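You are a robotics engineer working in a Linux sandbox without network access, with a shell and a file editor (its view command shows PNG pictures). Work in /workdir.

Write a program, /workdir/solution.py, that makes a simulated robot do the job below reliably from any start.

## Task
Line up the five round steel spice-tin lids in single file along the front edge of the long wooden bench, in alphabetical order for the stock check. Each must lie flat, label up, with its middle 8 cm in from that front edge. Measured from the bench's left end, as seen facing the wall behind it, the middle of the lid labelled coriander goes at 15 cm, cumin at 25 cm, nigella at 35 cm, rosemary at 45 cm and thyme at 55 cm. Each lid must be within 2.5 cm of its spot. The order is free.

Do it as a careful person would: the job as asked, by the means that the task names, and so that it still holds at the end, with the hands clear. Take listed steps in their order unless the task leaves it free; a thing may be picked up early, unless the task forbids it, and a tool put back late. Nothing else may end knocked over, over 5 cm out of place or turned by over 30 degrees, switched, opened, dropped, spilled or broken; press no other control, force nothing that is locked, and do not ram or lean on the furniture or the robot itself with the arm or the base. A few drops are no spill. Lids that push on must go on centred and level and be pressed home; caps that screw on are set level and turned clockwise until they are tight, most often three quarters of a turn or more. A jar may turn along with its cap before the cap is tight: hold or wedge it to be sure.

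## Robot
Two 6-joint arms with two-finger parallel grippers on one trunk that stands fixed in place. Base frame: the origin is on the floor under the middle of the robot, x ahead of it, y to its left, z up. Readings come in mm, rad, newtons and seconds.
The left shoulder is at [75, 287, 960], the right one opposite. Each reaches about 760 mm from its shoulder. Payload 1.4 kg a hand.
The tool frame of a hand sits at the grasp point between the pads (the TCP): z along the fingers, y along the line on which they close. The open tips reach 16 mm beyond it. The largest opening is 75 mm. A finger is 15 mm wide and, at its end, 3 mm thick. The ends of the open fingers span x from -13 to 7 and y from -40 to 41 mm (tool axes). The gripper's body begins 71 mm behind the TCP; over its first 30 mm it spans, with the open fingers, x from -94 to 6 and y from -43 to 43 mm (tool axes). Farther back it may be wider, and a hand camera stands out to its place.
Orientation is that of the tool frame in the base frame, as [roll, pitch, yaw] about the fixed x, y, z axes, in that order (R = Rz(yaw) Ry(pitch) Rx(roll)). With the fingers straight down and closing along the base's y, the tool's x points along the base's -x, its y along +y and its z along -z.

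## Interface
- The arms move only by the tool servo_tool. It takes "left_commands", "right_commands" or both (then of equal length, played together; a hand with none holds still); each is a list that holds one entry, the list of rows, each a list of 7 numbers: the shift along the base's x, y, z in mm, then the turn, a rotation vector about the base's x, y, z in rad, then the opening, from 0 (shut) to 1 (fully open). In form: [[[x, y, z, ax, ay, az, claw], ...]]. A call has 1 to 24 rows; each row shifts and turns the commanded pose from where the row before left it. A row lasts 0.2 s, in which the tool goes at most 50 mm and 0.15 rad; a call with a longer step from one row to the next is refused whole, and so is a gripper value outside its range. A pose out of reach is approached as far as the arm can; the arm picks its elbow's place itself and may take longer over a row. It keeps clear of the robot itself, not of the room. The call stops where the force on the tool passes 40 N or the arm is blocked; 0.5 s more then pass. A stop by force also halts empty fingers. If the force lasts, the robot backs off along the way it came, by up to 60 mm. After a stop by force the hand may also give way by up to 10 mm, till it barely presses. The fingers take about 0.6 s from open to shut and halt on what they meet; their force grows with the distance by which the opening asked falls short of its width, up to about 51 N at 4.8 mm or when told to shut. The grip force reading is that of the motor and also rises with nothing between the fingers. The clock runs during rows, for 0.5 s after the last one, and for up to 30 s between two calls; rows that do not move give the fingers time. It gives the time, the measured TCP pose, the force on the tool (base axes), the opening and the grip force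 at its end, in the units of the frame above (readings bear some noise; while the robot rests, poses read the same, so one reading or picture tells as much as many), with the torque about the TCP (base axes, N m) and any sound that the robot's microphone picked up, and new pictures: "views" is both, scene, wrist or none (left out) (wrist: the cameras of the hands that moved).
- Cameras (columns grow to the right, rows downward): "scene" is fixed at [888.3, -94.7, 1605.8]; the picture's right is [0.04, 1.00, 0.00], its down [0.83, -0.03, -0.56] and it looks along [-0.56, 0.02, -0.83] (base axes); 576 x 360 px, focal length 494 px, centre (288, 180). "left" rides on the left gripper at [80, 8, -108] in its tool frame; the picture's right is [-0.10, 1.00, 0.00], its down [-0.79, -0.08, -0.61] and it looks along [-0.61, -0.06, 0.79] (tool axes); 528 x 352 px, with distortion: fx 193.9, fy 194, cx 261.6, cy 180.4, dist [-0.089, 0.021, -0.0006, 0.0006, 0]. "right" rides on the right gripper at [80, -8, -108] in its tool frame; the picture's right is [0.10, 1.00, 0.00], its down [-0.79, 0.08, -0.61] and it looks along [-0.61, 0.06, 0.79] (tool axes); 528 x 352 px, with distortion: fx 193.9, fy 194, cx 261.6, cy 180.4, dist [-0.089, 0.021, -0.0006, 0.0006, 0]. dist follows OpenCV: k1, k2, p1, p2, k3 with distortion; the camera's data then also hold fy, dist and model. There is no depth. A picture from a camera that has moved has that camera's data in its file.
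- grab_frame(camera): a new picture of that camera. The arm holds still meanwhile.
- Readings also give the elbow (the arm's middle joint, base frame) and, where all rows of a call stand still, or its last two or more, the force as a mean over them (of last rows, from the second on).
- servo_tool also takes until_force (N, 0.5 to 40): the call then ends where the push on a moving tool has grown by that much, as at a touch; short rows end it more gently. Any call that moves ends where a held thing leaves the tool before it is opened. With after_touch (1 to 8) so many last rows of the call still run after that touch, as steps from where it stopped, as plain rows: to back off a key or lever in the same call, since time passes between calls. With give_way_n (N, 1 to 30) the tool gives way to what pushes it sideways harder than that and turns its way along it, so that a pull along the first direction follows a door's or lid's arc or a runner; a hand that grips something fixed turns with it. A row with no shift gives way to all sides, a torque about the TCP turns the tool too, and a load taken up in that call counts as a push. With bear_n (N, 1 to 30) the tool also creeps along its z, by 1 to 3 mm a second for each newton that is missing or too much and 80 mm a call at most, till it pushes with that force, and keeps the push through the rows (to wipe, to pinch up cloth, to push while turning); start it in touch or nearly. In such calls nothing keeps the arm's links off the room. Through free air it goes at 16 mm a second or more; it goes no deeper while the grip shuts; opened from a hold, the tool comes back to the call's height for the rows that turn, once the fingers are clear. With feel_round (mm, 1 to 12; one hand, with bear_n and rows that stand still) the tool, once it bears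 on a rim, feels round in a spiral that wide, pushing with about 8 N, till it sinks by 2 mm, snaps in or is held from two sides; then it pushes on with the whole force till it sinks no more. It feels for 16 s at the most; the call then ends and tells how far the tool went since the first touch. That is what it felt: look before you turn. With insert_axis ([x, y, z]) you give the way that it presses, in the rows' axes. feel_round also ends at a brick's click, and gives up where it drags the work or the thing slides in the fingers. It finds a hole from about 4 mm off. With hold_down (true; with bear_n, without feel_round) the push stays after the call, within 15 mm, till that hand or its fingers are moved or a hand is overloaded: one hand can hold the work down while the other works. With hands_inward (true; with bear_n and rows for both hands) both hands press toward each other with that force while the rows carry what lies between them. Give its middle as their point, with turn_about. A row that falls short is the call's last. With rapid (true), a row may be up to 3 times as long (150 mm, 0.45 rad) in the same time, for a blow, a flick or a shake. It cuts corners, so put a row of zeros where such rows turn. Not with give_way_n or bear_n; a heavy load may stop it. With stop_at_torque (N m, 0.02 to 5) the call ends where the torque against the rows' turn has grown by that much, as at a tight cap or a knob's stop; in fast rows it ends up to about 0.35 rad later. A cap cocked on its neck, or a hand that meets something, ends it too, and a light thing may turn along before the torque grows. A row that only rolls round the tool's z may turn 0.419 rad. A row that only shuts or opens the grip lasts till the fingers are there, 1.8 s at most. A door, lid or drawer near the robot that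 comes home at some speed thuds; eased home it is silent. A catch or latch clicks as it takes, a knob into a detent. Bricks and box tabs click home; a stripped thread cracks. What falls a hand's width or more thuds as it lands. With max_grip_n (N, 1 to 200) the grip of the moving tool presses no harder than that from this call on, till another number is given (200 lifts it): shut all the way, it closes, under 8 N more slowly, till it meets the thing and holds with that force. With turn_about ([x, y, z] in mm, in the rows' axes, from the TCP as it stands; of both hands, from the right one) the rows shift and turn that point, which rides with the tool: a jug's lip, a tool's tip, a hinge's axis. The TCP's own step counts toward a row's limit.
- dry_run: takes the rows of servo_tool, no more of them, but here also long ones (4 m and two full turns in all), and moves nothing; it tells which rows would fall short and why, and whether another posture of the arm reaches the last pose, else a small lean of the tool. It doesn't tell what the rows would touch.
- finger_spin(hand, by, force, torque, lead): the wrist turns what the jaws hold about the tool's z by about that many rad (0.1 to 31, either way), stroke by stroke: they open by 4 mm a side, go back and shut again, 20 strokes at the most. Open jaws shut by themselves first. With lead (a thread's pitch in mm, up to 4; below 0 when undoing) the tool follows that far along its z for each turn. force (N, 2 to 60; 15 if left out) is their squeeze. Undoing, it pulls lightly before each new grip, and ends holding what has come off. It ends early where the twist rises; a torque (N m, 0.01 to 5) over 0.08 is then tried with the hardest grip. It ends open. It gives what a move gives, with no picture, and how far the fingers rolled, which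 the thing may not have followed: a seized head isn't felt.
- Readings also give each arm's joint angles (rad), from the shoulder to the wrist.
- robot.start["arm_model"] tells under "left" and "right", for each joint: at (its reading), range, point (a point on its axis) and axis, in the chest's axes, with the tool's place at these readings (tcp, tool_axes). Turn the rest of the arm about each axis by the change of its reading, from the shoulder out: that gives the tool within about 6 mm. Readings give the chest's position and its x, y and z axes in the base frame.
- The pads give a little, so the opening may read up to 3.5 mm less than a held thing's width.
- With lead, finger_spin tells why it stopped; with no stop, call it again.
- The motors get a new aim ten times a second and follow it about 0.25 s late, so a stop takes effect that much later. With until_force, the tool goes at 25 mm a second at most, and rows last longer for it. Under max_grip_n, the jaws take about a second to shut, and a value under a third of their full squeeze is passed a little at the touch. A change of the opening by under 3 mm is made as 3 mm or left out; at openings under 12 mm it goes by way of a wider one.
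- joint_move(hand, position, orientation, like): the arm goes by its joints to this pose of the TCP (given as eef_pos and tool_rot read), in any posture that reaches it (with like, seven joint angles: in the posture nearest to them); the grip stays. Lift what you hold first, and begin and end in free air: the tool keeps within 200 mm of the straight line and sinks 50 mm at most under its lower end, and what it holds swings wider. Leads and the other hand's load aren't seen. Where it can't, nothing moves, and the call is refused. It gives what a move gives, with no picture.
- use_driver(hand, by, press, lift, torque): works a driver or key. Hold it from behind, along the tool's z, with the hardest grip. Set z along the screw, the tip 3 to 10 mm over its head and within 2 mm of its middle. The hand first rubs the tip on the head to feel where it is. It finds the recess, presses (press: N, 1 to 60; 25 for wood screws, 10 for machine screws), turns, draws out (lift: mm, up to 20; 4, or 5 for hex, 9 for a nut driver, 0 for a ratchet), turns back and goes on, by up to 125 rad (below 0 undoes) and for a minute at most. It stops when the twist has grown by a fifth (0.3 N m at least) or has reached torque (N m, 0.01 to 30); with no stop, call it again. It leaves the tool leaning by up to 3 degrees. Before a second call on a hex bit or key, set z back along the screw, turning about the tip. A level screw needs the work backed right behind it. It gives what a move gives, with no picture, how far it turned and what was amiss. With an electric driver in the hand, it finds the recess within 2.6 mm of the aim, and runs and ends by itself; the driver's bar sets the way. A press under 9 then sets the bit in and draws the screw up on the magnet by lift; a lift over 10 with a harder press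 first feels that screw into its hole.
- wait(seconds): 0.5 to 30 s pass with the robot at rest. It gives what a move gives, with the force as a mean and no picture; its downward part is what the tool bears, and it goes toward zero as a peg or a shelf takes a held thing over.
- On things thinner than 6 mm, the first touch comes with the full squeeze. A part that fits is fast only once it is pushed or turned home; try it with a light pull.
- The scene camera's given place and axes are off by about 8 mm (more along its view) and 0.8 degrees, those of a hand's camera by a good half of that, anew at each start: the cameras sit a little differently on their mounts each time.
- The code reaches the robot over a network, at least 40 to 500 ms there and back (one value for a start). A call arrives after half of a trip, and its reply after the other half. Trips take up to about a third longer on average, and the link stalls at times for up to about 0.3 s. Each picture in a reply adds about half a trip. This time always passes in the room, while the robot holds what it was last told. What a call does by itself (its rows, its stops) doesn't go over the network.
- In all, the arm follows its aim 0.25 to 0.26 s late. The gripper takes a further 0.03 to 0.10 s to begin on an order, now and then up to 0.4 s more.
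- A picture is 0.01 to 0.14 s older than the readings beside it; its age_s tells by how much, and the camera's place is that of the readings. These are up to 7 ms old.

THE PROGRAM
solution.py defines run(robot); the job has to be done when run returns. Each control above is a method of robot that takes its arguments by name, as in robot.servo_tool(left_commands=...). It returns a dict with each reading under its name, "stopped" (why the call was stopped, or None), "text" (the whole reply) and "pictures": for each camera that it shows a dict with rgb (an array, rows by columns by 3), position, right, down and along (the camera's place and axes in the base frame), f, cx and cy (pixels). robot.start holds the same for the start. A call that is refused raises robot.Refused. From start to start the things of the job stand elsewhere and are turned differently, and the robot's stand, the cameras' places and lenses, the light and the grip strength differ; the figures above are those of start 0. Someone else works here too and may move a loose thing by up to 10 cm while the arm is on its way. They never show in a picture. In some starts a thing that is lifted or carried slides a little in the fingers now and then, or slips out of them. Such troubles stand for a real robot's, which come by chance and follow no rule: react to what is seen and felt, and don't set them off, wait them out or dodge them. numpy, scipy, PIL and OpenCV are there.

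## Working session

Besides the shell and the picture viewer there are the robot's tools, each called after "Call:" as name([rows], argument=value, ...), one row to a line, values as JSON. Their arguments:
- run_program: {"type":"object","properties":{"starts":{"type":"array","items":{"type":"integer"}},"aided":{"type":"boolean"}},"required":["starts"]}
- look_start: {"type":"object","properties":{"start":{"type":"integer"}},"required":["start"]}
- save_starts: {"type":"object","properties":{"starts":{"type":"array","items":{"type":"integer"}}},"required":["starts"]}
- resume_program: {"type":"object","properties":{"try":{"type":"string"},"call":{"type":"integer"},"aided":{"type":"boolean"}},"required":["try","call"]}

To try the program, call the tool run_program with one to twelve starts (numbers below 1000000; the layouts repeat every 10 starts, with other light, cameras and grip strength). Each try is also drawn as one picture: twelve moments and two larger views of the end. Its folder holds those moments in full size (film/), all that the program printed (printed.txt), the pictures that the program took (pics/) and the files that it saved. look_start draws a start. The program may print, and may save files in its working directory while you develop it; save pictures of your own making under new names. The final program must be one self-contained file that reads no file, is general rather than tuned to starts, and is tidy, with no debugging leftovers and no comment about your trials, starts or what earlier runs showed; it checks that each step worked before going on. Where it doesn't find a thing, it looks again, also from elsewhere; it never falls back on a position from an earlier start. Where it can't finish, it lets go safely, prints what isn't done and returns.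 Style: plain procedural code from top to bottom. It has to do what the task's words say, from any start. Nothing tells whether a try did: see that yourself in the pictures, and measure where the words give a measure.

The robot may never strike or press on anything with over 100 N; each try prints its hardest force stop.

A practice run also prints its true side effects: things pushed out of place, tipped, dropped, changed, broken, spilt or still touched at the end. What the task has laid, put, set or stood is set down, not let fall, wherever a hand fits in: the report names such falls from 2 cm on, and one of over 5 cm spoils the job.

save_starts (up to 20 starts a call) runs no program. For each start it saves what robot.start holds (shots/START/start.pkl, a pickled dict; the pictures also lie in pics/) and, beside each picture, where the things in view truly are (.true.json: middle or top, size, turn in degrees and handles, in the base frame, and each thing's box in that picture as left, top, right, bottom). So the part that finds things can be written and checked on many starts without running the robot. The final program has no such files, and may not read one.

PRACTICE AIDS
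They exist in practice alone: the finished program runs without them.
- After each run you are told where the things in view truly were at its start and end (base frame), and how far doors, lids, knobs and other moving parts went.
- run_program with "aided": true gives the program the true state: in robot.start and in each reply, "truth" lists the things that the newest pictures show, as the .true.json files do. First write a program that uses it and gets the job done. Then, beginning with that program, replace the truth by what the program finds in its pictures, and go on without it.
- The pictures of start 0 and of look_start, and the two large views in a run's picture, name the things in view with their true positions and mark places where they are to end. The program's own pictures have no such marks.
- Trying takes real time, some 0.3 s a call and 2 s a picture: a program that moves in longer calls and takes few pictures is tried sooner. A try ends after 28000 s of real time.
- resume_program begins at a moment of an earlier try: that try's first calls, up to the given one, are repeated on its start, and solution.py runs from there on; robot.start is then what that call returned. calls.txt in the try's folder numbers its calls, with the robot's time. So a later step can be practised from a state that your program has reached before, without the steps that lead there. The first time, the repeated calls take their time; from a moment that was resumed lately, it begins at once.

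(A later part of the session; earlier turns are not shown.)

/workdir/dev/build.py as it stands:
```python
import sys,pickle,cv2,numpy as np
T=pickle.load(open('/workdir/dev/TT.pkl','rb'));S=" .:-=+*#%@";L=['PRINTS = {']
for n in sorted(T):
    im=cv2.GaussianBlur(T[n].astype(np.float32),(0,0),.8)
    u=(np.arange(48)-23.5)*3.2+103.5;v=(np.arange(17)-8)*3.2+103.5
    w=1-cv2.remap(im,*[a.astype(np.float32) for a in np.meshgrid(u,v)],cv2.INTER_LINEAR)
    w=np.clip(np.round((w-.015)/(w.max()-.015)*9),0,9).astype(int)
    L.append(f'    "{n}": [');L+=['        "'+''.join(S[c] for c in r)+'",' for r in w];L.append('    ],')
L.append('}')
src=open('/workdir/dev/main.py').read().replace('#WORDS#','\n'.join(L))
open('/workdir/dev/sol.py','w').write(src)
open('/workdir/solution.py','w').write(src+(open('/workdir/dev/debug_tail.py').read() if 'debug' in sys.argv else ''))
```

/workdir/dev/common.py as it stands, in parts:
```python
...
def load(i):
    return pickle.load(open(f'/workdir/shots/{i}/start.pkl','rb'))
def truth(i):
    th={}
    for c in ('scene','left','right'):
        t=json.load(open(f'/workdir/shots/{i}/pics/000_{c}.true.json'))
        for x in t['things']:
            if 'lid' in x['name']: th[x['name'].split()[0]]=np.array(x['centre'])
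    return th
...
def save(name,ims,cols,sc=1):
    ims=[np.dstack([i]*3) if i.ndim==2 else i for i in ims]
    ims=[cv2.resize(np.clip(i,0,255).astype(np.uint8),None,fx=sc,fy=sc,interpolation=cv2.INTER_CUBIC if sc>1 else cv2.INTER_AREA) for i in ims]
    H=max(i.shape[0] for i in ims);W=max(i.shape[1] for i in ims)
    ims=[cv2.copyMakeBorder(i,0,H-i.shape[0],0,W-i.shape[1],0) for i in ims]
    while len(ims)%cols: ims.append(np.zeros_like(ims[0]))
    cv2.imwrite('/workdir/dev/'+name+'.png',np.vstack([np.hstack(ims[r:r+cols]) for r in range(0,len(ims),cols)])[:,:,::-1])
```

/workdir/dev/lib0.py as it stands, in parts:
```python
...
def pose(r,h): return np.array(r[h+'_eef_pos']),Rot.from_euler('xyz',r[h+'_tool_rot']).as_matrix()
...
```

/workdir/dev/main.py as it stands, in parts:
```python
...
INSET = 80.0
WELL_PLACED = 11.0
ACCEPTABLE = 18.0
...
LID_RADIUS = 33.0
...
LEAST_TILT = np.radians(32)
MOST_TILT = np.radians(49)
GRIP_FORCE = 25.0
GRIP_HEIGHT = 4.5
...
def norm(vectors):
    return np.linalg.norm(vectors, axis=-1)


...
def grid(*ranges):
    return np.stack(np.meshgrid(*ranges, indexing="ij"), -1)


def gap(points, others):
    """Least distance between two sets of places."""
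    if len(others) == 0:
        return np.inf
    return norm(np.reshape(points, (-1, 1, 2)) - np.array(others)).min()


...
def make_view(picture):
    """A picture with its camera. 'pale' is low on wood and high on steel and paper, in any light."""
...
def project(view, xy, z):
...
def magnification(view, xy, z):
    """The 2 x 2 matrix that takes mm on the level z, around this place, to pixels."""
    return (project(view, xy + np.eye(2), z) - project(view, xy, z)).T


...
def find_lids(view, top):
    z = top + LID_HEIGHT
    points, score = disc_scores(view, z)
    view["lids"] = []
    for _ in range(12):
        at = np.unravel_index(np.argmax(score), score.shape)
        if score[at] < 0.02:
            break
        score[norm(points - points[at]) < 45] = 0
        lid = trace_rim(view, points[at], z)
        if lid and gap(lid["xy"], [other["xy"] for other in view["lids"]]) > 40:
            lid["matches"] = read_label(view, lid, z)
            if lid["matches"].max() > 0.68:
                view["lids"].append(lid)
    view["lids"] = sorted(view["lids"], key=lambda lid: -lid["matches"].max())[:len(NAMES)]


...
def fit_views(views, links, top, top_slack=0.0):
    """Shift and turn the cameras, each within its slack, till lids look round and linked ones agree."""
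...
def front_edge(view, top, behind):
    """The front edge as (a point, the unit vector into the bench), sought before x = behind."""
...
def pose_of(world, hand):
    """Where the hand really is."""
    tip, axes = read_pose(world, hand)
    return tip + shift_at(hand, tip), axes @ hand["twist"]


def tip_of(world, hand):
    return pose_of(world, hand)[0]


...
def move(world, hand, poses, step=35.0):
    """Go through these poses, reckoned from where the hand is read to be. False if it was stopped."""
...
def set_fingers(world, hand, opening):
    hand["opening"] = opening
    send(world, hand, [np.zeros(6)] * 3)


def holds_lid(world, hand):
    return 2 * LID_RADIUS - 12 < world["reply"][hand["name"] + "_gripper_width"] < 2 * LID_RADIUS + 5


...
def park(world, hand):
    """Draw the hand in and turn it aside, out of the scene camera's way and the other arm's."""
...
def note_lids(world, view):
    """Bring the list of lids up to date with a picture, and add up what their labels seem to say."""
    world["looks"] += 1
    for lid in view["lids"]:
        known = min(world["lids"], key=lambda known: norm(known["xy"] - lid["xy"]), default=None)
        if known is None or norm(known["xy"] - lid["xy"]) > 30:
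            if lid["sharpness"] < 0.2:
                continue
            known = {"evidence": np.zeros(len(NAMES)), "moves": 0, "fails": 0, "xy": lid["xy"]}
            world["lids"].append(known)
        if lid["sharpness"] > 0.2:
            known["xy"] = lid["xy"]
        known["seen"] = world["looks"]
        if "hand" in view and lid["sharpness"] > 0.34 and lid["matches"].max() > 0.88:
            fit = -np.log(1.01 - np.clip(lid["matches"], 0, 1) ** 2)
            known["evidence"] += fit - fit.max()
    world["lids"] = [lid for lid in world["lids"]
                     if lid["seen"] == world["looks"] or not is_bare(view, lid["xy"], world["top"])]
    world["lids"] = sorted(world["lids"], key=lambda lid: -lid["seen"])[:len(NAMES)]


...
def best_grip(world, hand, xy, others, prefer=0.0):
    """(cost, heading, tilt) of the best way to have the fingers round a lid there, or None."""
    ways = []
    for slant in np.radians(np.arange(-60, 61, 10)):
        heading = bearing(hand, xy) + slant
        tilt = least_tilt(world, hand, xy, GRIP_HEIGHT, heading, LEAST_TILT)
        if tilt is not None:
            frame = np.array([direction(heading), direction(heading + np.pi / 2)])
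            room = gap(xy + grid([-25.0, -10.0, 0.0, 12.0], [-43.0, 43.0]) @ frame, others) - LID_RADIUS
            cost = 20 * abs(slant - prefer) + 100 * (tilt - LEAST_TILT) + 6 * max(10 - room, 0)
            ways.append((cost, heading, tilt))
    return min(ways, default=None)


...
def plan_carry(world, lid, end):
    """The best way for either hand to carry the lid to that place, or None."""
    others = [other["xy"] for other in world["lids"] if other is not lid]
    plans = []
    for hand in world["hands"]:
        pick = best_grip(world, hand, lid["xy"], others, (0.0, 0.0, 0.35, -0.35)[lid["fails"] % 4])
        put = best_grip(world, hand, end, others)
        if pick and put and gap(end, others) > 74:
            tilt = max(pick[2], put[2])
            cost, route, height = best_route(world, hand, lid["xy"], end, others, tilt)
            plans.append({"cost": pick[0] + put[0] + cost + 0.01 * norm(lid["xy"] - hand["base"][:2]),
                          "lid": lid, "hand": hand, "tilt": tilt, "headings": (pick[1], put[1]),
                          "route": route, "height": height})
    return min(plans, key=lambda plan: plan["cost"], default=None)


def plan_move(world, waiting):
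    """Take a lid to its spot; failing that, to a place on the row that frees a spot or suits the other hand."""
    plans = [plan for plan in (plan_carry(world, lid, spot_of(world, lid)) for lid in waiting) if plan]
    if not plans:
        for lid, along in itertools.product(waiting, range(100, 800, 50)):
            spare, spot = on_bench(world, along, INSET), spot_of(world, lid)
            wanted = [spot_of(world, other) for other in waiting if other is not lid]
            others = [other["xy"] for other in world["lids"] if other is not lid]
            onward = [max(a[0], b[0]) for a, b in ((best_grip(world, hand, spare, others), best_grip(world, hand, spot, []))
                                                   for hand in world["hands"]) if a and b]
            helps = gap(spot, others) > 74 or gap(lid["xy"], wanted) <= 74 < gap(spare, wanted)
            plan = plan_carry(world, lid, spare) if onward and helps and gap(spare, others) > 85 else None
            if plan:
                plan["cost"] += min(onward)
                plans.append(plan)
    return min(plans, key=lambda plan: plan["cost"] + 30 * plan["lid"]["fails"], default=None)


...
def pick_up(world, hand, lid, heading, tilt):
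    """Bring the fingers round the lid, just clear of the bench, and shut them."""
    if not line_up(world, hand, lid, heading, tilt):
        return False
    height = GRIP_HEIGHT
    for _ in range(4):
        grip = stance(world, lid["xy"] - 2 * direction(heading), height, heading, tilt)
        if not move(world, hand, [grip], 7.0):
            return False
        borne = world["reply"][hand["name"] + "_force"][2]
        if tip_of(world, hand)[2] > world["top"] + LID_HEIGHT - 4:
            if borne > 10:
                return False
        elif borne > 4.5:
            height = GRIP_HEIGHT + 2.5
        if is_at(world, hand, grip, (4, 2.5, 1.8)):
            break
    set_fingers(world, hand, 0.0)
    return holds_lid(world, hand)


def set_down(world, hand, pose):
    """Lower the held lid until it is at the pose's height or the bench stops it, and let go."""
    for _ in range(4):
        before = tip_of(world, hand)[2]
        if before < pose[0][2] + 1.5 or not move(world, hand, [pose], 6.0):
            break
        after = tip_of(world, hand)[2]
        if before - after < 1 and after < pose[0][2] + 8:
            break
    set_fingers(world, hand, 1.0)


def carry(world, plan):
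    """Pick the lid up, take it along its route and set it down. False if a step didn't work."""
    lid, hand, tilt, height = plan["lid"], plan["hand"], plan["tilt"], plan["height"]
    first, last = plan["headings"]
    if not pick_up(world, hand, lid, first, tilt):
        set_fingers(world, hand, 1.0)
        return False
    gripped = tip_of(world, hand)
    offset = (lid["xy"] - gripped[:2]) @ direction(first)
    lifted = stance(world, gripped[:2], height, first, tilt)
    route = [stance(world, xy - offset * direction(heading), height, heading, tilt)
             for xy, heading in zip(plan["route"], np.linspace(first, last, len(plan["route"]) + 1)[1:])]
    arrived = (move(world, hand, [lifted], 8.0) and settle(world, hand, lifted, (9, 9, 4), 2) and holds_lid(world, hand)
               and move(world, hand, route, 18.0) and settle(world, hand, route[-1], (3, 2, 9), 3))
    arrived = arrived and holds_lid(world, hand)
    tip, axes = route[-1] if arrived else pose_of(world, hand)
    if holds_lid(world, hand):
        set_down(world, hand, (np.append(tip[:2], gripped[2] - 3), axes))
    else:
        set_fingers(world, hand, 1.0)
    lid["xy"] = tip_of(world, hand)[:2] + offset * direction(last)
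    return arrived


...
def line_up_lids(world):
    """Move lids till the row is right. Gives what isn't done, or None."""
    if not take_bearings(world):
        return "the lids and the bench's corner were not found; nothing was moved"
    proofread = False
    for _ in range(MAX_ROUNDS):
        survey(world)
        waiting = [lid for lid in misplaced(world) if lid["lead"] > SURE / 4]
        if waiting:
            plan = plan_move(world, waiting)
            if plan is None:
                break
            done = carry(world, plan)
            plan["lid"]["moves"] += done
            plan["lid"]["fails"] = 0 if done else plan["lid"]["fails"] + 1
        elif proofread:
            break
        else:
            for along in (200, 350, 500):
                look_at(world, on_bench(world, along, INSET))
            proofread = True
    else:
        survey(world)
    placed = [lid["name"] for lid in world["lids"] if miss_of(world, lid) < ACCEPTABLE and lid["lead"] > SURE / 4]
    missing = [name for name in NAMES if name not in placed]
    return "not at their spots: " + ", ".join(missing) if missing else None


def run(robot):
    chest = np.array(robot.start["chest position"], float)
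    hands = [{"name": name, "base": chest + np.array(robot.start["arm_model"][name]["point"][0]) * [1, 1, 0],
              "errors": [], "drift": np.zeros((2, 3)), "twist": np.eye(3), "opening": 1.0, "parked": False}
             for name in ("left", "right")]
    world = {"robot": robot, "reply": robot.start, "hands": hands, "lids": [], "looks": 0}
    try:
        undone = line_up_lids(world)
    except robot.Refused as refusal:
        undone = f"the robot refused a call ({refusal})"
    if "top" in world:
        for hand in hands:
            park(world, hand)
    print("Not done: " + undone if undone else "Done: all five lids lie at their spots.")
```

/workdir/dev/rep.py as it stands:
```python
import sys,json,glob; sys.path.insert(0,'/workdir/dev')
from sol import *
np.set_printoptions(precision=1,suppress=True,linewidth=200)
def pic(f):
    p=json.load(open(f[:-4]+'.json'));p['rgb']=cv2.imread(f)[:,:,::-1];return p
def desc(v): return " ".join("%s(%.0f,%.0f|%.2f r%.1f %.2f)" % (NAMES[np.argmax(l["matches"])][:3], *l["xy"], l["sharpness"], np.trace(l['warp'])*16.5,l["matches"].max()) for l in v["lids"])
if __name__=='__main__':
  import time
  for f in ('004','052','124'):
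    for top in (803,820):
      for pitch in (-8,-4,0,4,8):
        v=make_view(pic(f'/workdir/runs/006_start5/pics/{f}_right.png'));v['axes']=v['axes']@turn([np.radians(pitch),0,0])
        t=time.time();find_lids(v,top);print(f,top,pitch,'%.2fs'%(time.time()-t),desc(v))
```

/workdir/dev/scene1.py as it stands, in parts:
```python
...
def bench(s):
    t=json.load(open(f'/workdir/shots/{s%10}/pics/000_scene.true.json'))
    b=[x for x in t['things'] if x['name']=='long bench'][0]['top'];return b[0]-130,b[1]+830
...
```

```bash
cd /workdir/dev; cat > edge3.py <<'E'
from rep import *
from common import load,truth,save
from scene1 import bench
from scipy.optimize import least_squares
def truefit(s):
    st=load(s);T=np.array([p[:2] for p in truth(s%10).values()]);v=make_view(st['pictures']['scene']);find_lids(v,820)
    v['prior']=(v['pos'],v['axes'],v['pos'],8.,.01)
    links=[(l,{'xy':T[np.argmin(norm(T-l['xy']))]}) for l in v['lids']]
    fit_views([v],links,820.);return v
if __name__=='__main__':
  ims=[]
  for s in range(20):
    v=truefit(s);x,y=bench(s);o,inw=front_edge(v,820,650.)
    e=[o[0]-yy*inw[1]/inw[0]-x for yy in (y-150,y-550)]
    print(s,v['pos'].round(),'edge err',np.round(e,1),'px/mm %.2f'%norm(magnification(v,np.array([x,0.]),820)[:,0]))
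    if s in (0,10,17,7,5,18):
        P=grid(np.arange(x-40,x+40,.5),np.arange(y-500,y+60,.5));im=cv2.remap(load(s)['pictures']['scene']['rgb'],project(v,P,820).astype(np.float32),None,cv2.INTER_CUBIC);im[80,::6]=(0,255,0);ims.append(im)
  save('t',ims,1)
E
python3 edge3.py
```

```text
0 [ 898.  -99. 1600.] edge err [-3.2 -3.1] px/mm 0.43
1 [1086. -259. 1366.] edge err [ 2.4 -1.1] px/mm 0.36
2 [1151.  210. 1355.] edge err [-5.5 -5.6] px/mm 0.32
3 [ 569.  819. 1519.] edge err [0.1 0.2] px/mm 0.44
4 [1003. -360. 1347.] edge err [ 1.  -0.7] px/mm 0.38
5 [ 921.  847. 1834.] edge err [0.3 0.4] px/mm 0.32
6 [ 874. -463. 1441.] edge err [ 0.8 -1.4] px/mm 0.43
7 [ 408.  787. 1583.] edge err [0.  2.1] px/mm 0.41
8 [ 964. -176. 1574.] edge err [-0.2 -0.3] px/mm 0.39
9 [1002. -309. 1426.] edge err [-3.2 -3.2] px/mm 0.38
10 [1102.   79. 1374.] edge err [-7.  -5.3] px/mm 0.32
11 [ 880.  173. 1616.] edge err [-2.6 -1.1] px/mm 0.41
12 [ 950.  518. 1411.] edge err [-2.6 -1.2] px/mm 0.34
13 [ 587.  687. 1621.] edge err [-0.6  0.1] px/mm 0.41
14 [ 938.   84. 1525.] edge err [0.  0.2] px/mm 0.38
15 [ 761.  652. 1489.] edge err [-0.2  0. ] px/mm 0.33
16 [ 831. -422. 1521.] edge err [ 1.2 -1.3] px/mm 0.45
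17 [1101.   20. 1455.] edge err [-5.9 -6.1] px/mm 0.33
18 [ 759. -529. 1583.] edge err [ 1.2 -0.1] px/mm 0.37
19 [ 656.  406. 1580.] edge err [-1.2  0.3] px/mm 0.47
```

View /workdir/dev/t.png

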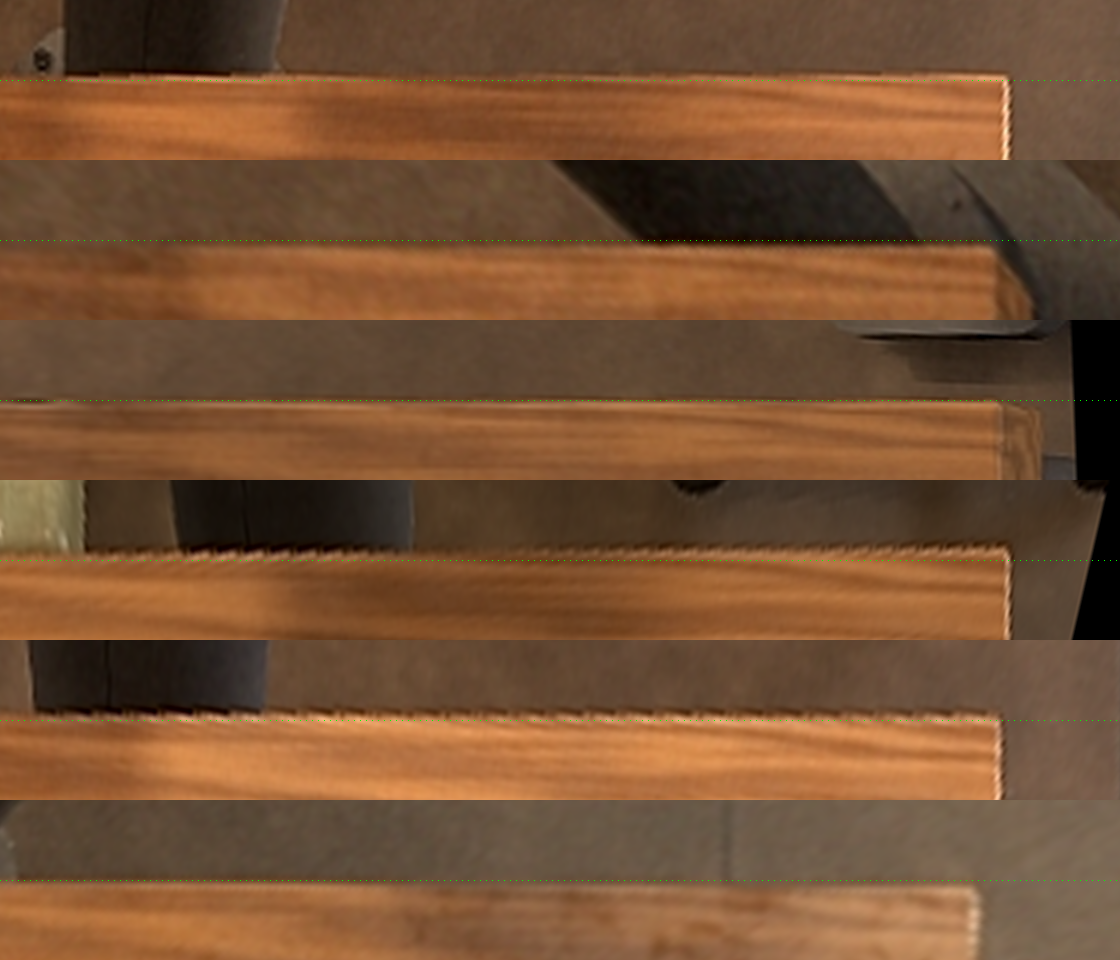

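```bash
cd /workdir/dev; cat > wall1.py <<'E'
from edge3 import *
ims=[]
for s in (0,2,10,17,5,14):
    st=load(s);v=truefit(s);find_lids(v,820)
    for l in v['lids']:
        c=project(v,l['xy'],834);M=np.array([[1/7,0,c[0]-100/7],[0,1/7,c[1]-80/7]])
        im=cv2.warpAffine(st['pictures']['scene']['rgb'],M,(200,160),flags=cv2.WARP_INVERSE_MAP|cv2.INTER_CUBIC)
        for p in l['lines'][:,:2]*v['focal']+v['middle']: cv2.circle(im,tuple(np.round((p-c)*7+[100,80]).astype(int)),1,(0,255,0),-1)
        cv2.putText(im,'%d %.1f %.1f'%(s,l['warp'][0,0]*33,l['warp'][1,1]*33),(2,12),0,.45,(255,255,255),1);ims.append(im)
save('t',ims,5)
E
python3 wall1.py
```

```text
(no output)
```

View /workdir/dev/t.png

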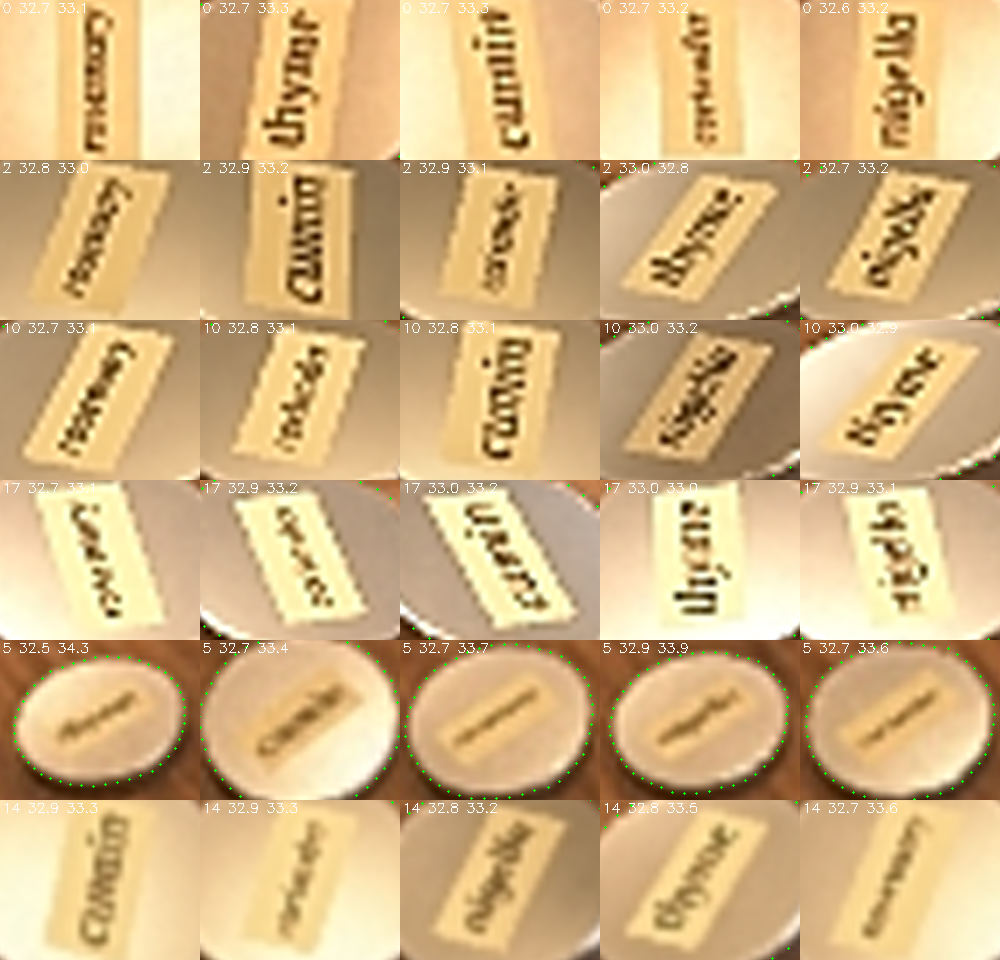

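```bash
cd /workdir; cat > dev/miss.py <<'E'
import sys,glob,re,numpy as np
for d in sorted(glob.glob('/workdir/runs/%s_start*'%sys.argv[1]),key=lambda d:int(d.split('start')[-1])):
    L=open(d+'/debug.txt').read().splitlines();o=[];n=None
    for l in L:
        if 'CARRY' in l: n=l.split()[2][:3];ok=l.split()[3]=='True'
        if 'SURVEY' in l and n:
            m=re.search(n+r'\(\S+ miss (\d+)',l);o.append(n+('' if ok else '!')+(m.group(1) if m else '?'));n=None
    print(d.split('start')[-1],' '.join(o),end=' || ')
E
python3 dev/miss.py 006 | sed 's/thy!13[01] //g'; echo; python3 dev/miss.py 008; echo; grep -n -A24 "PLAN ('coriander'" runs/008_start10/debug.txt | head -26 | cut -c1-200
```

```text
1 thy4 nig6 cor7 cum5 ros4 || 2 cor1 thy1 nig1 cum4 ros6 || 3 cor14 cor0 thy3 nig3 cum3 ros4 || 4 nig10 thy9 cum3 ros3 cor4 || 5 cor!109 nig5 cum5 ros4 cor2 || 6 thy2 nig6 cor3 cum1 ros1 || 7 cor3 nig2 thy2 ros3 cum3 || 8 cor14 cor13 cor6 nig14 nig2 thy10 ros6 cum6 || 9 cum2 nig3 thy3 cor6 ros2 || 
5 cor2 nig3 thy9 cum4 ros2 || 8 cor5 nig7 thy3 ros3 cum6 || 10 nig8 thy2 cum10 cor12 cor3 ros2 || 11 thy1 nig4 cor2 cum3 ros4 || 12 cor0 thy3 nig1 cum1 ros0 || 13 cor0 thy3 nig1 cum1 ros1 || 14 nig7 thy4 cum1 ros2 cor2 || 15 cor2 nig3 thy2 cum3 ros3 || 16 thy1 nig2 cor2 cum1 ros1 || 17 cor2 nig2 thy5 cum6 ros4 || 18 cor4 nig6 thy2 ros4 cum3 || 19 cum1 nig3 thy1 cor2 ros1 || 
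80:146.7 PLAN ('coriander', 'left', 10, array([ 32. , -37.5, -12.5]), array([494.2, 197.7, 413.9, 221.7]), 19.0)
81-154.0    move l 5 [489.7 -30.2  62. ] err [-1.1  2.   1. ] F [-6.5, 5.0, -1.2] w 75.0 
82-154.0   view l links 3 shift [-10.6   2.1  -0. ] twist [ 1.  -0.7 -1.5] tipcam [ -7.3 -17.9 139.9] cor(524,-56|0.55 0.97 0.93) thy(417,-178|0.40 0.96 0.85) ros(582,-140|0.26 0.85 0.82)
83-156.6    move l 1 [503.  -40.4  25. ] err [0.  1.7 2.3] F [-3.4, 3.5, 1.0] w 75.0 
84-157.6    move l 1 [503.  -40.4  25. ] err [1.  1.1 1.8] F [-2.1, 1.6, 1.7] w 75.0 
85-158.6    move l 1 [503.  -40.4  25. ] err [ 1.2 -0.1 -0.2] F [-5.2, 5.4, 0.2] w 75.0 
86-158.6   view l links 3 shift [-9.6  4.2 -0.7] twist [ 0.9 -0.7 -1.6] tipcam [ -7.3 -17.9 140. ] thy(417,-178|0.34 0.95 0.81) cor(524,-56|0.51 0.93 0.90) ros(581,-140|0.21 0.77 0.73)
87-160.6    move l 1 [503.1 -40.5  25. ] err [-1.6 -0.8 -2. ] F [-5.7, 4.1, -0.6] w 75.0 
88-160.6   view l links 2 shift [-9.5  3.6 -1.8] twist [ 1.  -0.6 -1.6] tipcam [ -7.5 -18.5 140.5] thy(417,-178|0.34 0.95 0.80) cor(524,-56|0.50 0.94 0.91)
89-163.4    move l 1 [522.  -55.1   4.5] err [-0.9 -0.9  0.1] F [-1.1, 1.7, -0.1] w 75.0 
90-165.0    fingers 0.0 67.9 23.7 tip [520.6 -55.4   4.6] 
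91-166.2    move l 1 [520.6 -55.4  19. ] err [ -3.   -0.4 -11. ] F [-2.5, 1.6, -1.2] w 67.9 
92-167.4    move l 1 [520.6 -55.4  19. ] err [-1.1 -0.1 -2.4] F [-1.4, 1.7, -2.5] w 67.9 
93-172.2    move l 2 [411.  222.3  19. ] err [ 1.1 -1.3  6.6] F [4.8, -0.6, -0.2] w 67.9 
94-174.0    move l 1 [411.  222.3   1.6] err [ 2.9 -0.3  5.8] F [-1.1, -0.5, 1.3] w 67.9 
95-175.2    move l 1 [411.  222.3   1.6] err [ 0.1 -0.3 -0.5] F [-2.0, -0.8, 0.9] w 67.9 
96-176.6    fingers 1.0 75.0 0.1 tip [411.  222.1   0.9] 
97-176.6 CARRY coriander True
98-180.6    move l 6 [234.1 479.3 150. ] err [-2.4  1.7 -2.9] F [-3.3, -2.8, -0.7] w 75.0 
99-180.6   scene ros(585,-141|0.47 0.90 0.86) cor(403,225|0.36 0.85 0.84) nig(417,30|0.36 0.79 0.75) thy(417,-178|0.33 0.78 0.70) cum(406,126|0.36 0.76 0.72)
100-180.6 SURVEY cor(403,225 miss 12 lead 4.2) thy(417,-178 miss 2 lead 12.5) ros(585,-141 miss 178 lead 4.2) cum(406,126 miss 10 lead 6.1) nig(417,30 miss 8 lead 11.8)
101:180.6 PLAN ('coriander', 'left', 4, array([ 32. , -12.3, -12.5]), array([408.3, 223.4, 413.9, 221.7]), 19.0)
102-186.0    move l 4 [361.6 234.1  62. ] err [0.7 0.8 0.4] F [3.1, -1.9, 1.6] w 75.0 
103-186.0   view l links 2 shift [-16.4   0.7   2. ] twist [ 1.2 -1.1 -2.1] tipcam [ -7.5 -18.5 140.5] cor(403,225|0.56 0.97 0.92) cum(406,126|0.41 0.96 0.92) nig(415,33|0.28 0.74 0.72)
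104-189.2    move l 1 [378.  230.1  25. ] err [1.  1.4 3.1] F [0.5, 0.9, 1.9] w 75.0 
105-190.2    move l 1 [378.  230.1  25. ] err [-1.8  0.2 -2.9] F [-2.0, 1.2, -0.5] w 75.0 
```

```bash
cd /workdir; grep -h "PLAN ('rosemary'" runs/00[68]_start{1,2,6,11,12,16}/debug.txt 2>/dev/null | cut -c1-160; grep -A22 "PLAN ('rosemary'" runs/008_start11/debug.txt | cut -c1-200; ls runs/008_start11/film
```

```text
160.0 PLAN ('rosemary', 'left', 22, array([ 40.6, -27.7, -41. ]), array([558.8, -34.1, 478.4, -63.4]), 19.0)
191.8 PLAN ('rosemary', 'left', 11, array([ 34.3, -21.8, -42.1]), array([522.4, -39.8, 462.3, -64.3]), 19.0)
152.3 PLAN ('rosemary', 'right', 18, array([38.9, 24.4, 27.9]), array([560.3, -57.3, 479.3, -77.9]), 19.0)
182.9 PLAN ('rosemary', 'right', 23, array([41.7, 27.2, 29.1]), array([556.7, -35.8, 476.1, -68.7]), 19.0)
191.3 PLAN ('rosemary', 'left', 11, array([ 34.3, -21.8, -41.9]), array([537.3, -48.7, 477.6, -74.5]), 19.0)
205.1 PLAN ('rosemary', 'right', 19, array([39.4, 24.9, 28.8]), array([559.7, -50.3, 479.3, -69.9]), 19.0)
182.9 PLAN ('rosemary', 'right', 23, array([41.7, 27.2, 29.1]), array([556.7, -35.8, 476.1, -68.7]), 19.0)
190.0    move r 5 [600.1 -22.2  62. ] err [-2.2  2.6  5.1] F [-2.4, -1.3, -0.2] w 75.0 
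190.0   view r links 1 shift [-1.7  1.8 -3.5] twist [ 0.1 -1.1 -1.7] tipcam [  5.8 -17.7 135.1] ros(637,-3|0.50 0.97 0.94)
192.5    move r 1 [614.4 -14.7  25. ] err [-2.3  0.5 -0.1] F [-6.6, -2.4, -0.2] w 75.0 
192.5   view r links 1 shift [-2.7  2.1 -1.9] twist [-0.  -0.3 -1.5] tipcam [  5.5 -17.2 134.8] ros(638,-3|0.39 0.96 0.94)
195.1    move r 1 [635.8  -3.8   4.5] err [ 5.  -0.4  1.4] F [-14.4, -7.7, -0.6] w 75.0 
196.2    move r 1 [635.8  -3.8   4.5] err [ 4.5 -0.1 -1.4] F [1.1, -0.1, -0.6] w 75.0 
197.3    move r 1 [635.8  -3.8   4.5] err [ 2.9 -0.3 -1.1] F [7.6, 4.8, 0.1] w 75.0 
199.0    fingers 0.0 67.3 20.9 tip [637.   -2.7   3.5] 
200.3    move r 1 [637.   -2.7  19. ] err [-9.   0.1 -6.7] F [-5.4, -3.0, -0.5] w 67.3 
201.6    move r 1 [637.   -2.7  19. ] err [ 0.5 -1.6  2.9] F [-4.3, -2.2, -0.3] w 67.3 
204.5    move r 2 [475.7 -68.9  19. ] err [-0.8 -1.1 -4.9] F [4.5, 2.3, 0.1] w 67.3 
206.0    move r 1 [475.7 -68.9   0.5] err [2.  0.2 9.3] F [0.1, -0.9, 1.7] w 67.3 
207.3    move r 1 [475.7 -68.9   0.5] err [-0.2  0.2  1.3] F [-3.4, -1.1, 1.5] w 67.3 
208.8    fingers 1.0 75.0 0.2 tip [475.6 -68.8   2. ] 
208.8 CARRY rosemary True
213.7    move r 7 [ 234.2 -479.3  150. ] err [-0.9 -0.5 -2.3] F [0.4, -1.2, 0.9] w 75.0 
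213.7   scene cor(469,229|0.47 0.85 0.85) ros(474,-72|0.43 0.84 0.84) cum(474,134|0.47 0.84 0.76) thy(478,-170|0.41 0.80 0.74) nig(472,29|0.45 0.77 0.74)
213.7 SURVEY ros(474,-72 miss 4 lead 4.9) cum(474,134 miss 3 lead 12.9) nig(472,29 miss 4 lead 15.9) cor(469,229 miss 2 lead 4.9) thy(478,-170 miss 1 lead 9.2)
219.7    move l 4 [442.9 189.6  75. ] err [-3.   0.4 -0.6] F [-5.1, 2.7, -1.7] w 75.0 
219.7   view l links 5 shift [-7.4  3.4 -1. ] twist [-1.1  2.  -1. ] tipcam [  0.2 -14.8 140.3] cor(470,228|0.81 0.99 0.93) cum(474,133|0.64 0.97 0.88) nig(472,29|0.45 0.95 0.89) ros(474,-71|0.32 0.87
223.4    move l 1 [449.2  47.6  75. ] err [ 2.5 -0.1  3.1] F [-5.9, 4.0, -1.7] w 75.0 
223.4   view l links 3 shift [-4.6  5.3 -3.6] twist [-1.6  1.6 -0.8] tipcam [  0.2 -14.8 140.4] cum(474,133|1.03 1.00 0.82) nig(472,29|0.77 0.97 0.81) thy(478,-166|0.31 0.89 0.89)
00_0s.png
01_25s.png
02_54s.png
03_72s.png
04_85s.png
05_105s.png
06_120s.png
07_143s.png
08_160s.png
09_183s.png
10_214s.png
11_240s.png
```

```bash
cd /workdir; python3 - <<'E'
s=open('dev/main.py').read()
def rep(a,b,new):
    global s
    i=s.index(a);j=s.index(b,i);s=s[:i]+new+s[j:]
def sub(a,b):
    global s
    assert s.count(a)==1,(a,s.count(a));s=s.replace(a,b)
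sub('lid["matches"].max() > 0.68','lid["matches"].max() > (0.78 if "hand" in view else 0.66)')
sub('WELL_PLACED = 11.0','WELL_PLACED = 9.5')
rep('def set_down(','def carry(','''def set_down(world, hand, pose):
    """Lower the held lid until it is at the pose's height or the bench bears it, and let go."""
    for _ in range(5):
        before = tip_of(world, hand)[2] - pose[0][2]
        if before < 2 or not holds_lid(world, hand) or not move(world, hand, [pose], 6.0):
            break
        after = tip_of(world, hand)[2] - pose[0][2]
        if after < 9 and (before - after < 1 or borne(world, hand) > 2.8):
            break
    set_fingers(world, hand, 1.0)


''')
rep('    if holds_lid(world, hand):\n        set_down','    lid["xy"] = tip_of','''    set_down(world, hand, (np.append(tip[:2], gripped[2] - 1.5), axes))
''')
sub('''        borne = world["reply"][hand["name"] + "_force"][2]
''','')
sub('if borne > 10:','if borne(world, hand) > 10:')
sub('elif borne > 4.5:','elif borne(world, hand) > 4.5:')
sub('def holds_lid(','''def borne(world, hand):
    """The upward force on the hand."""
    return world["reply"][hand["name"] + "_force"][2]


def holds_lid(''')
sub('''            room = gap(xy + grid([-25.0, -10.0, 0.0, 12.0], [-43.0, 43.0]) @ frame, others) - LID_RADIUS
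''','''            low_parts = grid([-25.0, -10.0, 0.0, 12.0], [-43.0, 43.0])
            if tilt > CAMERA_LOW_TILT:
                low_parts = np.vstack([low_parts, grid([-165.0, -140.0], [-25.0, 25.0])])
            room = gap(xy + low_parts @ frame, others) - LID_RADIUS
''')
sub('MOST_TILT =','CAMERA_LOW_TILT = np.radians(42)\nMOST_TILT =')
sub('''(0.0, 0.0, 0.35, -0.35)[lid["fails"] % 4])''','''(0.0, 0.0, 0.35, -0.35)[len(lid["fails"]) % 4])''')
sub('''            plans.append({"cost": pick[0] + put[0] + cost + 0.01 * norm(lid["xy"] - hand["base"][:2]),
                          "lid": lid, "hand": hand, "tilt": tilt, "headings": (pick[1], put[1]),
''','''            cost += pick[0] + put[0] + 0.01 * norm(lid["xy"] - hand["base"][:2]) + 20 * lid["fails"].count(hand["name"])
            plans.append({"cost": cost, "lid": lid, "hand": hand, "tilt": tilt, "headings": (pick[1], put[1]),
''')
sub('key=lambda plan: plan["cost"] + 30 * plan["lid"]["fails"]','key=lambda plan: plan["cost"]')
sub('"fails": 0,','"fails": [],')
rep('            done = carry(world, plan)','        elif proofread:','''            if carry(world, plan):
                plan["lid"]["moves"] += 1
            else:
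                plan["lid"]["fails"].append(plan["hand"]["name"])
''')
rep('    try:\n        undone','    print("Not done','''    try:
        undone = line_up_lids(world)
    except robot.Refused as refusal:
        undone = f"the robot refused a call ({refusal})"
    for hand in hands if "top" in world else []:
        if hand["opening"] < 1:
            tip, axes = pose_of(world, hand)
            set_down(world, hand, (np.append(tip[:2], world["top"] + GRIP_HEIGHT), axes))
        park(world, hand)
''')
open('dev/main.py','w').write(s)
E
python3 dev/build.py debug; grep -n 'fails' dev/main.py
```

```text
608:            known = {"evidence": np.zeros(len(NAMES)), "moves": 0, "fails": [], "xy": lid["xy"]}
781:        pick = best_grip(world, hand, lid["xy"], others, (0.0, 0.0, 0.35, -0.35)[len(lid["fails"]) % 4])
786:            cost += pick[0] + put[0] + 0.01 * norm(lid["xy"] - hand["base"][:2]) + 20 * lid["fails"].count(hand["name"])
904:                plan["lid"]["fails"].append(plan["hand"]["name"])
```

Call:
run_program(starts=[20,21,22,23,24,25,26,27,28,29,30,31])

```text
start 20: the program ran to its end; ended at 321 s after 122 calls; force stops 0; side effects: none; picture: runs/009_start20/film.png
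truly, at the start (base frame, mm): coriander tin lid middle [530.0, -57.0, 827.0], turned 180.0 degrees; long bench top [480.0, -450.0, 820.0], turned 180.0 degrees; cumin tin lid middle [570.0, 53.0, 827.0], turned 180.0 degrees; nigella tin lid middle [530.0, -227.0, 827.0], turned 180.0 degrees; rosemary tin lid middle [590.0, -142.0, 827.0], turned 180.0 degrees; thyme tin lid middle [540.0, -347.0, 827.0], turned 180.0 degrees
truly, at the end (base frame, mm): coriander tin lid middle [427.0, 236.0, 827.0], turned -153.0 degrees; long bench top [480.0, -450.0, 820.0], turned 180.0 degrees; cumin tin lid middle [427.0, 132.0, 827.0], turned -179.0 degrees; nigella tin lid middle [429.0, 37.0, 827.0], turned -147.0 degrees; rosemary tin lid middle [427.0, -64.0, 827.0], turned -164.0 degrees; thyme tin lid middle [430.0, -163.0, 827.0], turned -154.0 degrees
Done: all five lids lie at their spots.

start 21: the program ran to its end; ended at 241 s after 107 calls; force stops 0; side effects: none; picture: runs/009_start21/film.png
truly, at the start (base frame, mm): coriander tin lid middle [580.0, 79.0, 827.0], turned 180.0 degrees; long bench top [530.0, -450.0, 820.0], turned -180.0 degrees; cumin tin lid middle [620.0, 189.0, 827.0], turned 180.0 degrees; nigella tin lid middle [580.0, -91.0, 827.0], turned 180.0 degrees; rosemary tin lid middle [640.0, -6.0, 827.0], turned 180.0 degrees; thyme tin lid middle [590.0, -211.0, 827.0], turned 180.0 degrees
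truly, at the end (base frame, mm): coriander tin lid middle [482.0, 229.0, 827.0], turned -167.0 degrees; long bench top [530.0, -450.0, 820.0], turned -180.0 degrees; cumin tin lid middle [482.0, 134.0, 827.0], turned 170.0 degrees; nigella tin lid middle [480.0, 31.0, 827.0], turned -164.0 degrees; rosemary tin lid middle [475.0, -67.0, 827.0], turned -178.0 degrees; thyme tin lid middle [477.0, -169.0, 827.0], turned -172.0 degrees
Done: all five lids lie at their spots.

start 22: the program ran to its end; ended at 282 s after 120 calls; force stops 0; side effects: none; picture: runs/009_start22/film.png
truly, at the start (base frame, mm): coriander tin lid middle [580.0, 155.0, 827.0], turned 180.0 degrees; long bench top [530.0, -450.0, 820.0], turned 180.0 degrees; cumin tin lid middle [620.0, 265.0, 827.0], turned 180.0 degrees; nigella tin lid middle [580.0, -15.0, 827.0], turned 180.0 degrees; rosemary tin lid middle [640.0, 70.0, 827.0], turned 180.0 degrees; thyme tin lid middle [590.0, -135.0, 827.0], turned 180.0 degrees
truly, at the end (base frame, mm): coriander tin lid middle [470.0, 227.0, 827.0], turned -174.0 degrees; long bench top [530.0, -450.0, 820.0], turned 180.0 degrees; cumin tin lid middle [473.0, 129.0, 827.0], turned 161.0 degrees; nigella tin lid middle [472.0, 27.0, 827.0], turned -170.0 degrees; rosemary tin lid middle [474.0, -72.0, 827.0], turned 159.0 degrees; thyme tin lid middle [471.0, -171.0, 827.0], turned 180.0 degrees
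Done: all five lids lie at their spots.

start 23: the program ran to its end; ended at 238 s after 106 calls; force stops 0; side effects: none; picture: runs/009_start23/film.png
truly, at the start (base frame, mm): coriander tin lid middle [530.0, 193.0, 827.0], turned 180.0 degrees; long bench top [480.0, -400.0, 820.0], turned 180.0 degrees; cumin tin lid middle [570.0, 303.0, 827.0], turned 180.0 degrees; nigella tin lid middle [530.0, 23.0, 827.0], turned 180.0 degrees; rosemary tin lid middle [590.0, 108.0, 827.0], turned 180.0 degrees; thyme tin lid middle [540.0, -97.0, 827.0], turned 180.0 degrees
truly, at the end (base frame, mm): coriander tin lid middle [430.0, 281.0, 827.0], turned -170.0 degrees; long bench top [480.0, -400.0, 820.0], turned 180.0 degrees; cumin tin lid middle [430.0, 178.0, 827.0], turned 162.0 degrees; nigella tin lid middle [432.0, 78.0, 827.0], turned -180.0 degrees; rosemary tin lid middle [433.0, -21.0, 827.0], turned 158.0 degrees; thyme tin lid middle [431.0, -123.0, 827.0], turned -177.0 degrees
Done: all five lids lie at their spots.

start 24: the program ran to its end; ended at 245 s after 100 calls; force stops 0; side effects: none; picture: runs/009_start24/film.png
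truly, at the start (base frame, mm): coriander tin lid middle [530.0, -15.0, 827.0], turned 180.0 degrees; long bench top [480.0, -450.0, 820.0], turned 180.0 degrees; cumin tin lid middle [570.0, 95.0, 827.0], turned 180.0 degrees; nigella tin lid middle [530.0, -185.0, 827.0], turned 180.0 degrees; rosemary tin lid middle [590.0, -100.0, 827.0], turned 180.0 degrees; thyme tin lid middle [540.0, -305.0, 827.0], turned 180.0 degrees
truly, at the end (base frame, mm): coriander tin lid middle [431.0, 235.0, 827.0], turned -156.0 degrees; long bench top [480.0, -450.0, 820.0], turned 180.0 degrees; cumin tin lid middle [429.0, 136.0, 827.0], turned 177.0 degrees; nigella tin lid middle [434.0, 36.0, 827.0], turned -152.0 degrees; rosemary tin lid middle [429.0, -67.0, 827.0], turned -167.0 degrees; thyme tin lid middle [432.0, -167.0, 827.0], turned -159.0 degrees
Done: all five lids lie at their spots.

start 25: the program ran to its end; ended at 259 s after 98 calls; force stops 0; side effects: none; picture: runs/009_start25/film.png
truly, at the start (base frame, mm): coriander tin lid middle [530.0, 237.0, 827.0], turned 180.0 degrees; long bench top [480.0, -400.0, 820.0], turned 180.0 degrees; cumin tin lid middle [570.0, 347.0, 827.0], turned 180.0 degrees; nigella tin lid middle [530.0, 67.0, 827.0], turned 180.0 degrees; rosemary tin lid middle [590.0, 152.0, 827.0], turned 180.0 degrees; thyme tin lid middle [540.0, -53.0, 827.0], turned 180.0 degrees
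truly, at the end (base frame, mm): coriander tin lid middle [427.0, 279.0, 827.0], turned -176.0 degrees; long bench top [480.0, -400.0, 820.0], turned 180.0 degrees; cumin tin lid middle [427.0, 179.0, 827.0], turned 156.0 degrees; nigella tin lid middle [428.0, 80.0, 827.0], turned 175.0 degrees; rosemary tin lid middle [426.0, -22.0, 827.0], turned 158.0 degrees; thyme tin lid middle [426.0, -119.0, 827.0], turned 179.0 degrees
Done: all five lids lie at their spots.

start 26: the program ran to its end; ended at 253 s after 107 calls; force stops 0; side effects: none; picture: runs/009_start26/film.png
truly, at the start (base frame, mm): coriander tin lid middle [580.0, 55.0, 827.0], turned 180.0 degrees; long bench top [530.0, -450.0, 820.0], turned 180.0 degrees; cumin tin lid middle [620.0, 165.0, 827.0], turned 180.0 degrees; nigella tin lid middle [580.0, -115.0, 827.0], turned 180.0 degrees; rosemary tin lid middle [640.0, -30.0, 827.0], turned 180.0 degrees; thyme tin lid middle [590.0, -235.0, 827.0], turned 180.0 degrees
truly, at the end (base frame, mm): coriander tin lid middle [479.0, 231.0, 827.0], turned -167.0 degrees; long bench top [530.0, -450.0, 820.0], turned 180.0 degrees; cumin tin lid middle [478.0, 132.0, 827.0], turned 174.0 degrees; nigella tin lid middle [479.0, 30.0, 827.0], turned -160.0 degrees; rosemary tin lid middle [477.0, -70.0, 827.0], turned -176.0 degrees; thyme tin lid middle [476.0, -172.0, 827.0], turned -176.0 degrees
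Done: all five lids lie at their spots.

start 27: the program ran to its end; ended at 262 s after 101 calls; force stops 0; side effects: none; picture: runs/009_start27/film.png
truly, at the start (base frame, mm): coriander tin lid middle [530.0, 270.0, 827.0], turned 180.0 degrees; long bench top [480.0, -400.0, 820.0], turned 180.0 degrees; cumin tin lid middle [570.0, 380.0, 827.0], turned 180.0 degrees; nigella tin lid middle [530.0, 100.0, 827.0], turned 180.0 degrees; rosemary tin lid middle [590.0, 185.0, 827.0], turned 180.0 degrees; thyme tin lid middle [540.0, -20.0, 827.0], turned 180.0 degrees
truly, at the end (base frame, mm): coriander tin lid middle [431.0, 277.0, 827.0], turned -180.0 degrees; long bench top [480.0, -400.0, 820.0], turned 180.0 degrees; cumin tin lid middle [440.0, 176.0, 827.0], turned 153.0 degrees; nigella tin lid middle [434.0, 76.0, 827.0], turned 172.0 degrees; rosemary tin lid middle [437.0, -26.0, 827.0], turned 152.0 degrees; thyme tin lid middle [432.0, -127.0, 827.0], turned 175.0 degrees
Done: all five lids lie at their spots.

start 28: the program ran to its end; ended at 265 s after 103 calls; force stops 0; side effects: none; picture: runs/009_start28/film.png
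truly, at the start (base frame, mm): coriander tin lid middle [530.0, -125.0, 827.0], turned 180.0 degrees; long bench top [480.0, -500.0, 820.0], turned 180.0 degrees; cumin tin lid middle [570.0, -15.0, 827.0], turned 180.0 degrees; nigella tin lid middle [530.0, -295.0, 827.0], turned 180.0 degrees; rosemary tin lid middle [590.0, -210.0, 827.0], turned 180.0 degrees; thyme tin lid middle [540.0, -415.0, 827.0], turned 180.0 degrees
truly, at the end (base frame, mm): coriander tin lid middle [430.0, 185.0, 827.0], turned -146.0 degrees; long bench top [480.0, -500.0, 820.0], turned 180.0 degrees; cumin tin lid middle [427.0, 83.0, 827.0], turned -162.0 degrees; nigella tin lid middle [430.0, -18.0, 827.0], turned -143.0 degrees; rosemary tin lid middle [427.0, -120.0, 827.0], turned -167.0 degrees; thyme tin lid middle [426.0, -219.0, 827.0], turned -153.0 degrees
Done: all five lids lie at their spots.

start 29: the program ran to its end; ended at 279 s after 112 calls; force stops 0; side effects: none; picture: runs/009_start29/film.png
truly, at the start (base frame, mm): coriander tin lid middle [530.0, -7.0, 827.0], turned 180.0 degrees; long bench top [480.0, -400.0, 820.0], turned 180.0 degrees; cumin tin lid middle [570.0, 103.0, 827.0], turned 180.0 degrees; nigella tin lid middle [530.0, -177.0, 827.0], turned 180.0 degrees; rosemary tin lid middle [590.0, -92.0, 827.0], turned 180.0 degrees; thyme tin lid middle [540.0, -297.0, 827.0], turned 180.0 degrees
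truly, at the end (base frame, mm): coriander tin lid middle [438.0, 286.0, 827.0], turned -149.0 degrees; long bench top [480.0, -400.0, 820.0], turned 180.0 degrees; cumin tin lid middle [431.0, 187.0, 827.0], turned -177.0 degrees; nigella tin lid middle [431.0, 92.0, 827.0], turned -148.0 degrees; rosemary tin lid middle [426.0, -11.0, 827.0], turned -163.0 degrees; thyme tin lid middle [427.0, -109.0, 827.0], turned -153.0 degrees
Done: all five lids lie at their spots.

start 30: the program ran to its end; ended at 260 s after 112 calls; force stops 0; side effects: none; picture: runs/009_start30/film.png
truly, at the start (base frame, mm): coriander tin lid middle [530.0, -57.0, 827.0], turned 180.0 degrees; long bench top [480.0, -450.0, 820.0], turned 180.0 degrees; cumin tin lid middle [570.0, 53.0, 827.0], turned 180.0 degrees; nigella tin lid middle [530.0, -227.0, 827.0], turned 180.0 degrees; rosemary tin lid middle [590.0, -142.0, 827.0], turned 180.0 degrees; thyme tin lid middle [540.0, -347.0, 827.0], turned 180.0 degrees
truly, at the end (base frame, mm): coriander tin lid middle [425.0, 235.0, 827.0], turned -153.0 degrees; long bench top [480.0, -450.0, 820.0], turned 180.0 degrees; cumin tin lid middle [424.0, 133.0, 827.0], turned -179.0 degrees; nigella tin lid middle [431.0, 34.0, 827.0], turned -148.0 degrees; rosemary tin lid middle [426.0, -67.0, 827.0], turned -165.0 degrees; thyme tin lid middle [428.0, -170.0, 827.0], turned -156.0 degrees
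Done: all five lids lie at their spots.

start 31: the program ran to its end; ended at 245 s after 108 calls; force stops 0; side effects: none; picture: runs/009_start31/film.png
truly, at the start (base frame, mm): coriander tin lid middle [580.0, 79.0, 827.0], turned 180.0 degrees; long bench top [530.0, -450.0, 820.0], turned 180.0 degrees; cumin tin lid middle [620.0, 189.0, 827.0], turned 180.0 degrees; nigella tin lid middle [580.0, -91.0, 827.0], turned 180.0 degrees; rosemary tin lid middle [640.0, -6.0, 827.0], turned 180.0 degrees; thyme tin lid middle [590.0, -211.0, 827.0], turned 180.0 degrees
truly, at the end (base frame, mm): coriander tin lid middle [474.0, 231.0, 827.0], turned -167.0 degrees; long bench top [530.0, -450.0, 820.0], turned 180.0 degrees; cumin tin lid middle [475.0, 137.0, 827.0], turned 170.0 degrees; nigella tin lid middle [477.0, 32.0, 827.0], turned -163.0 degrees; rosemary tin lid middle [476.0, -70.0, 827.0], turned -177.0 degrees; thyme tin lid middle [475.0, -169.0, 827.0], turned -173.0 degrees
Done: all five lids lie at their spots.
```

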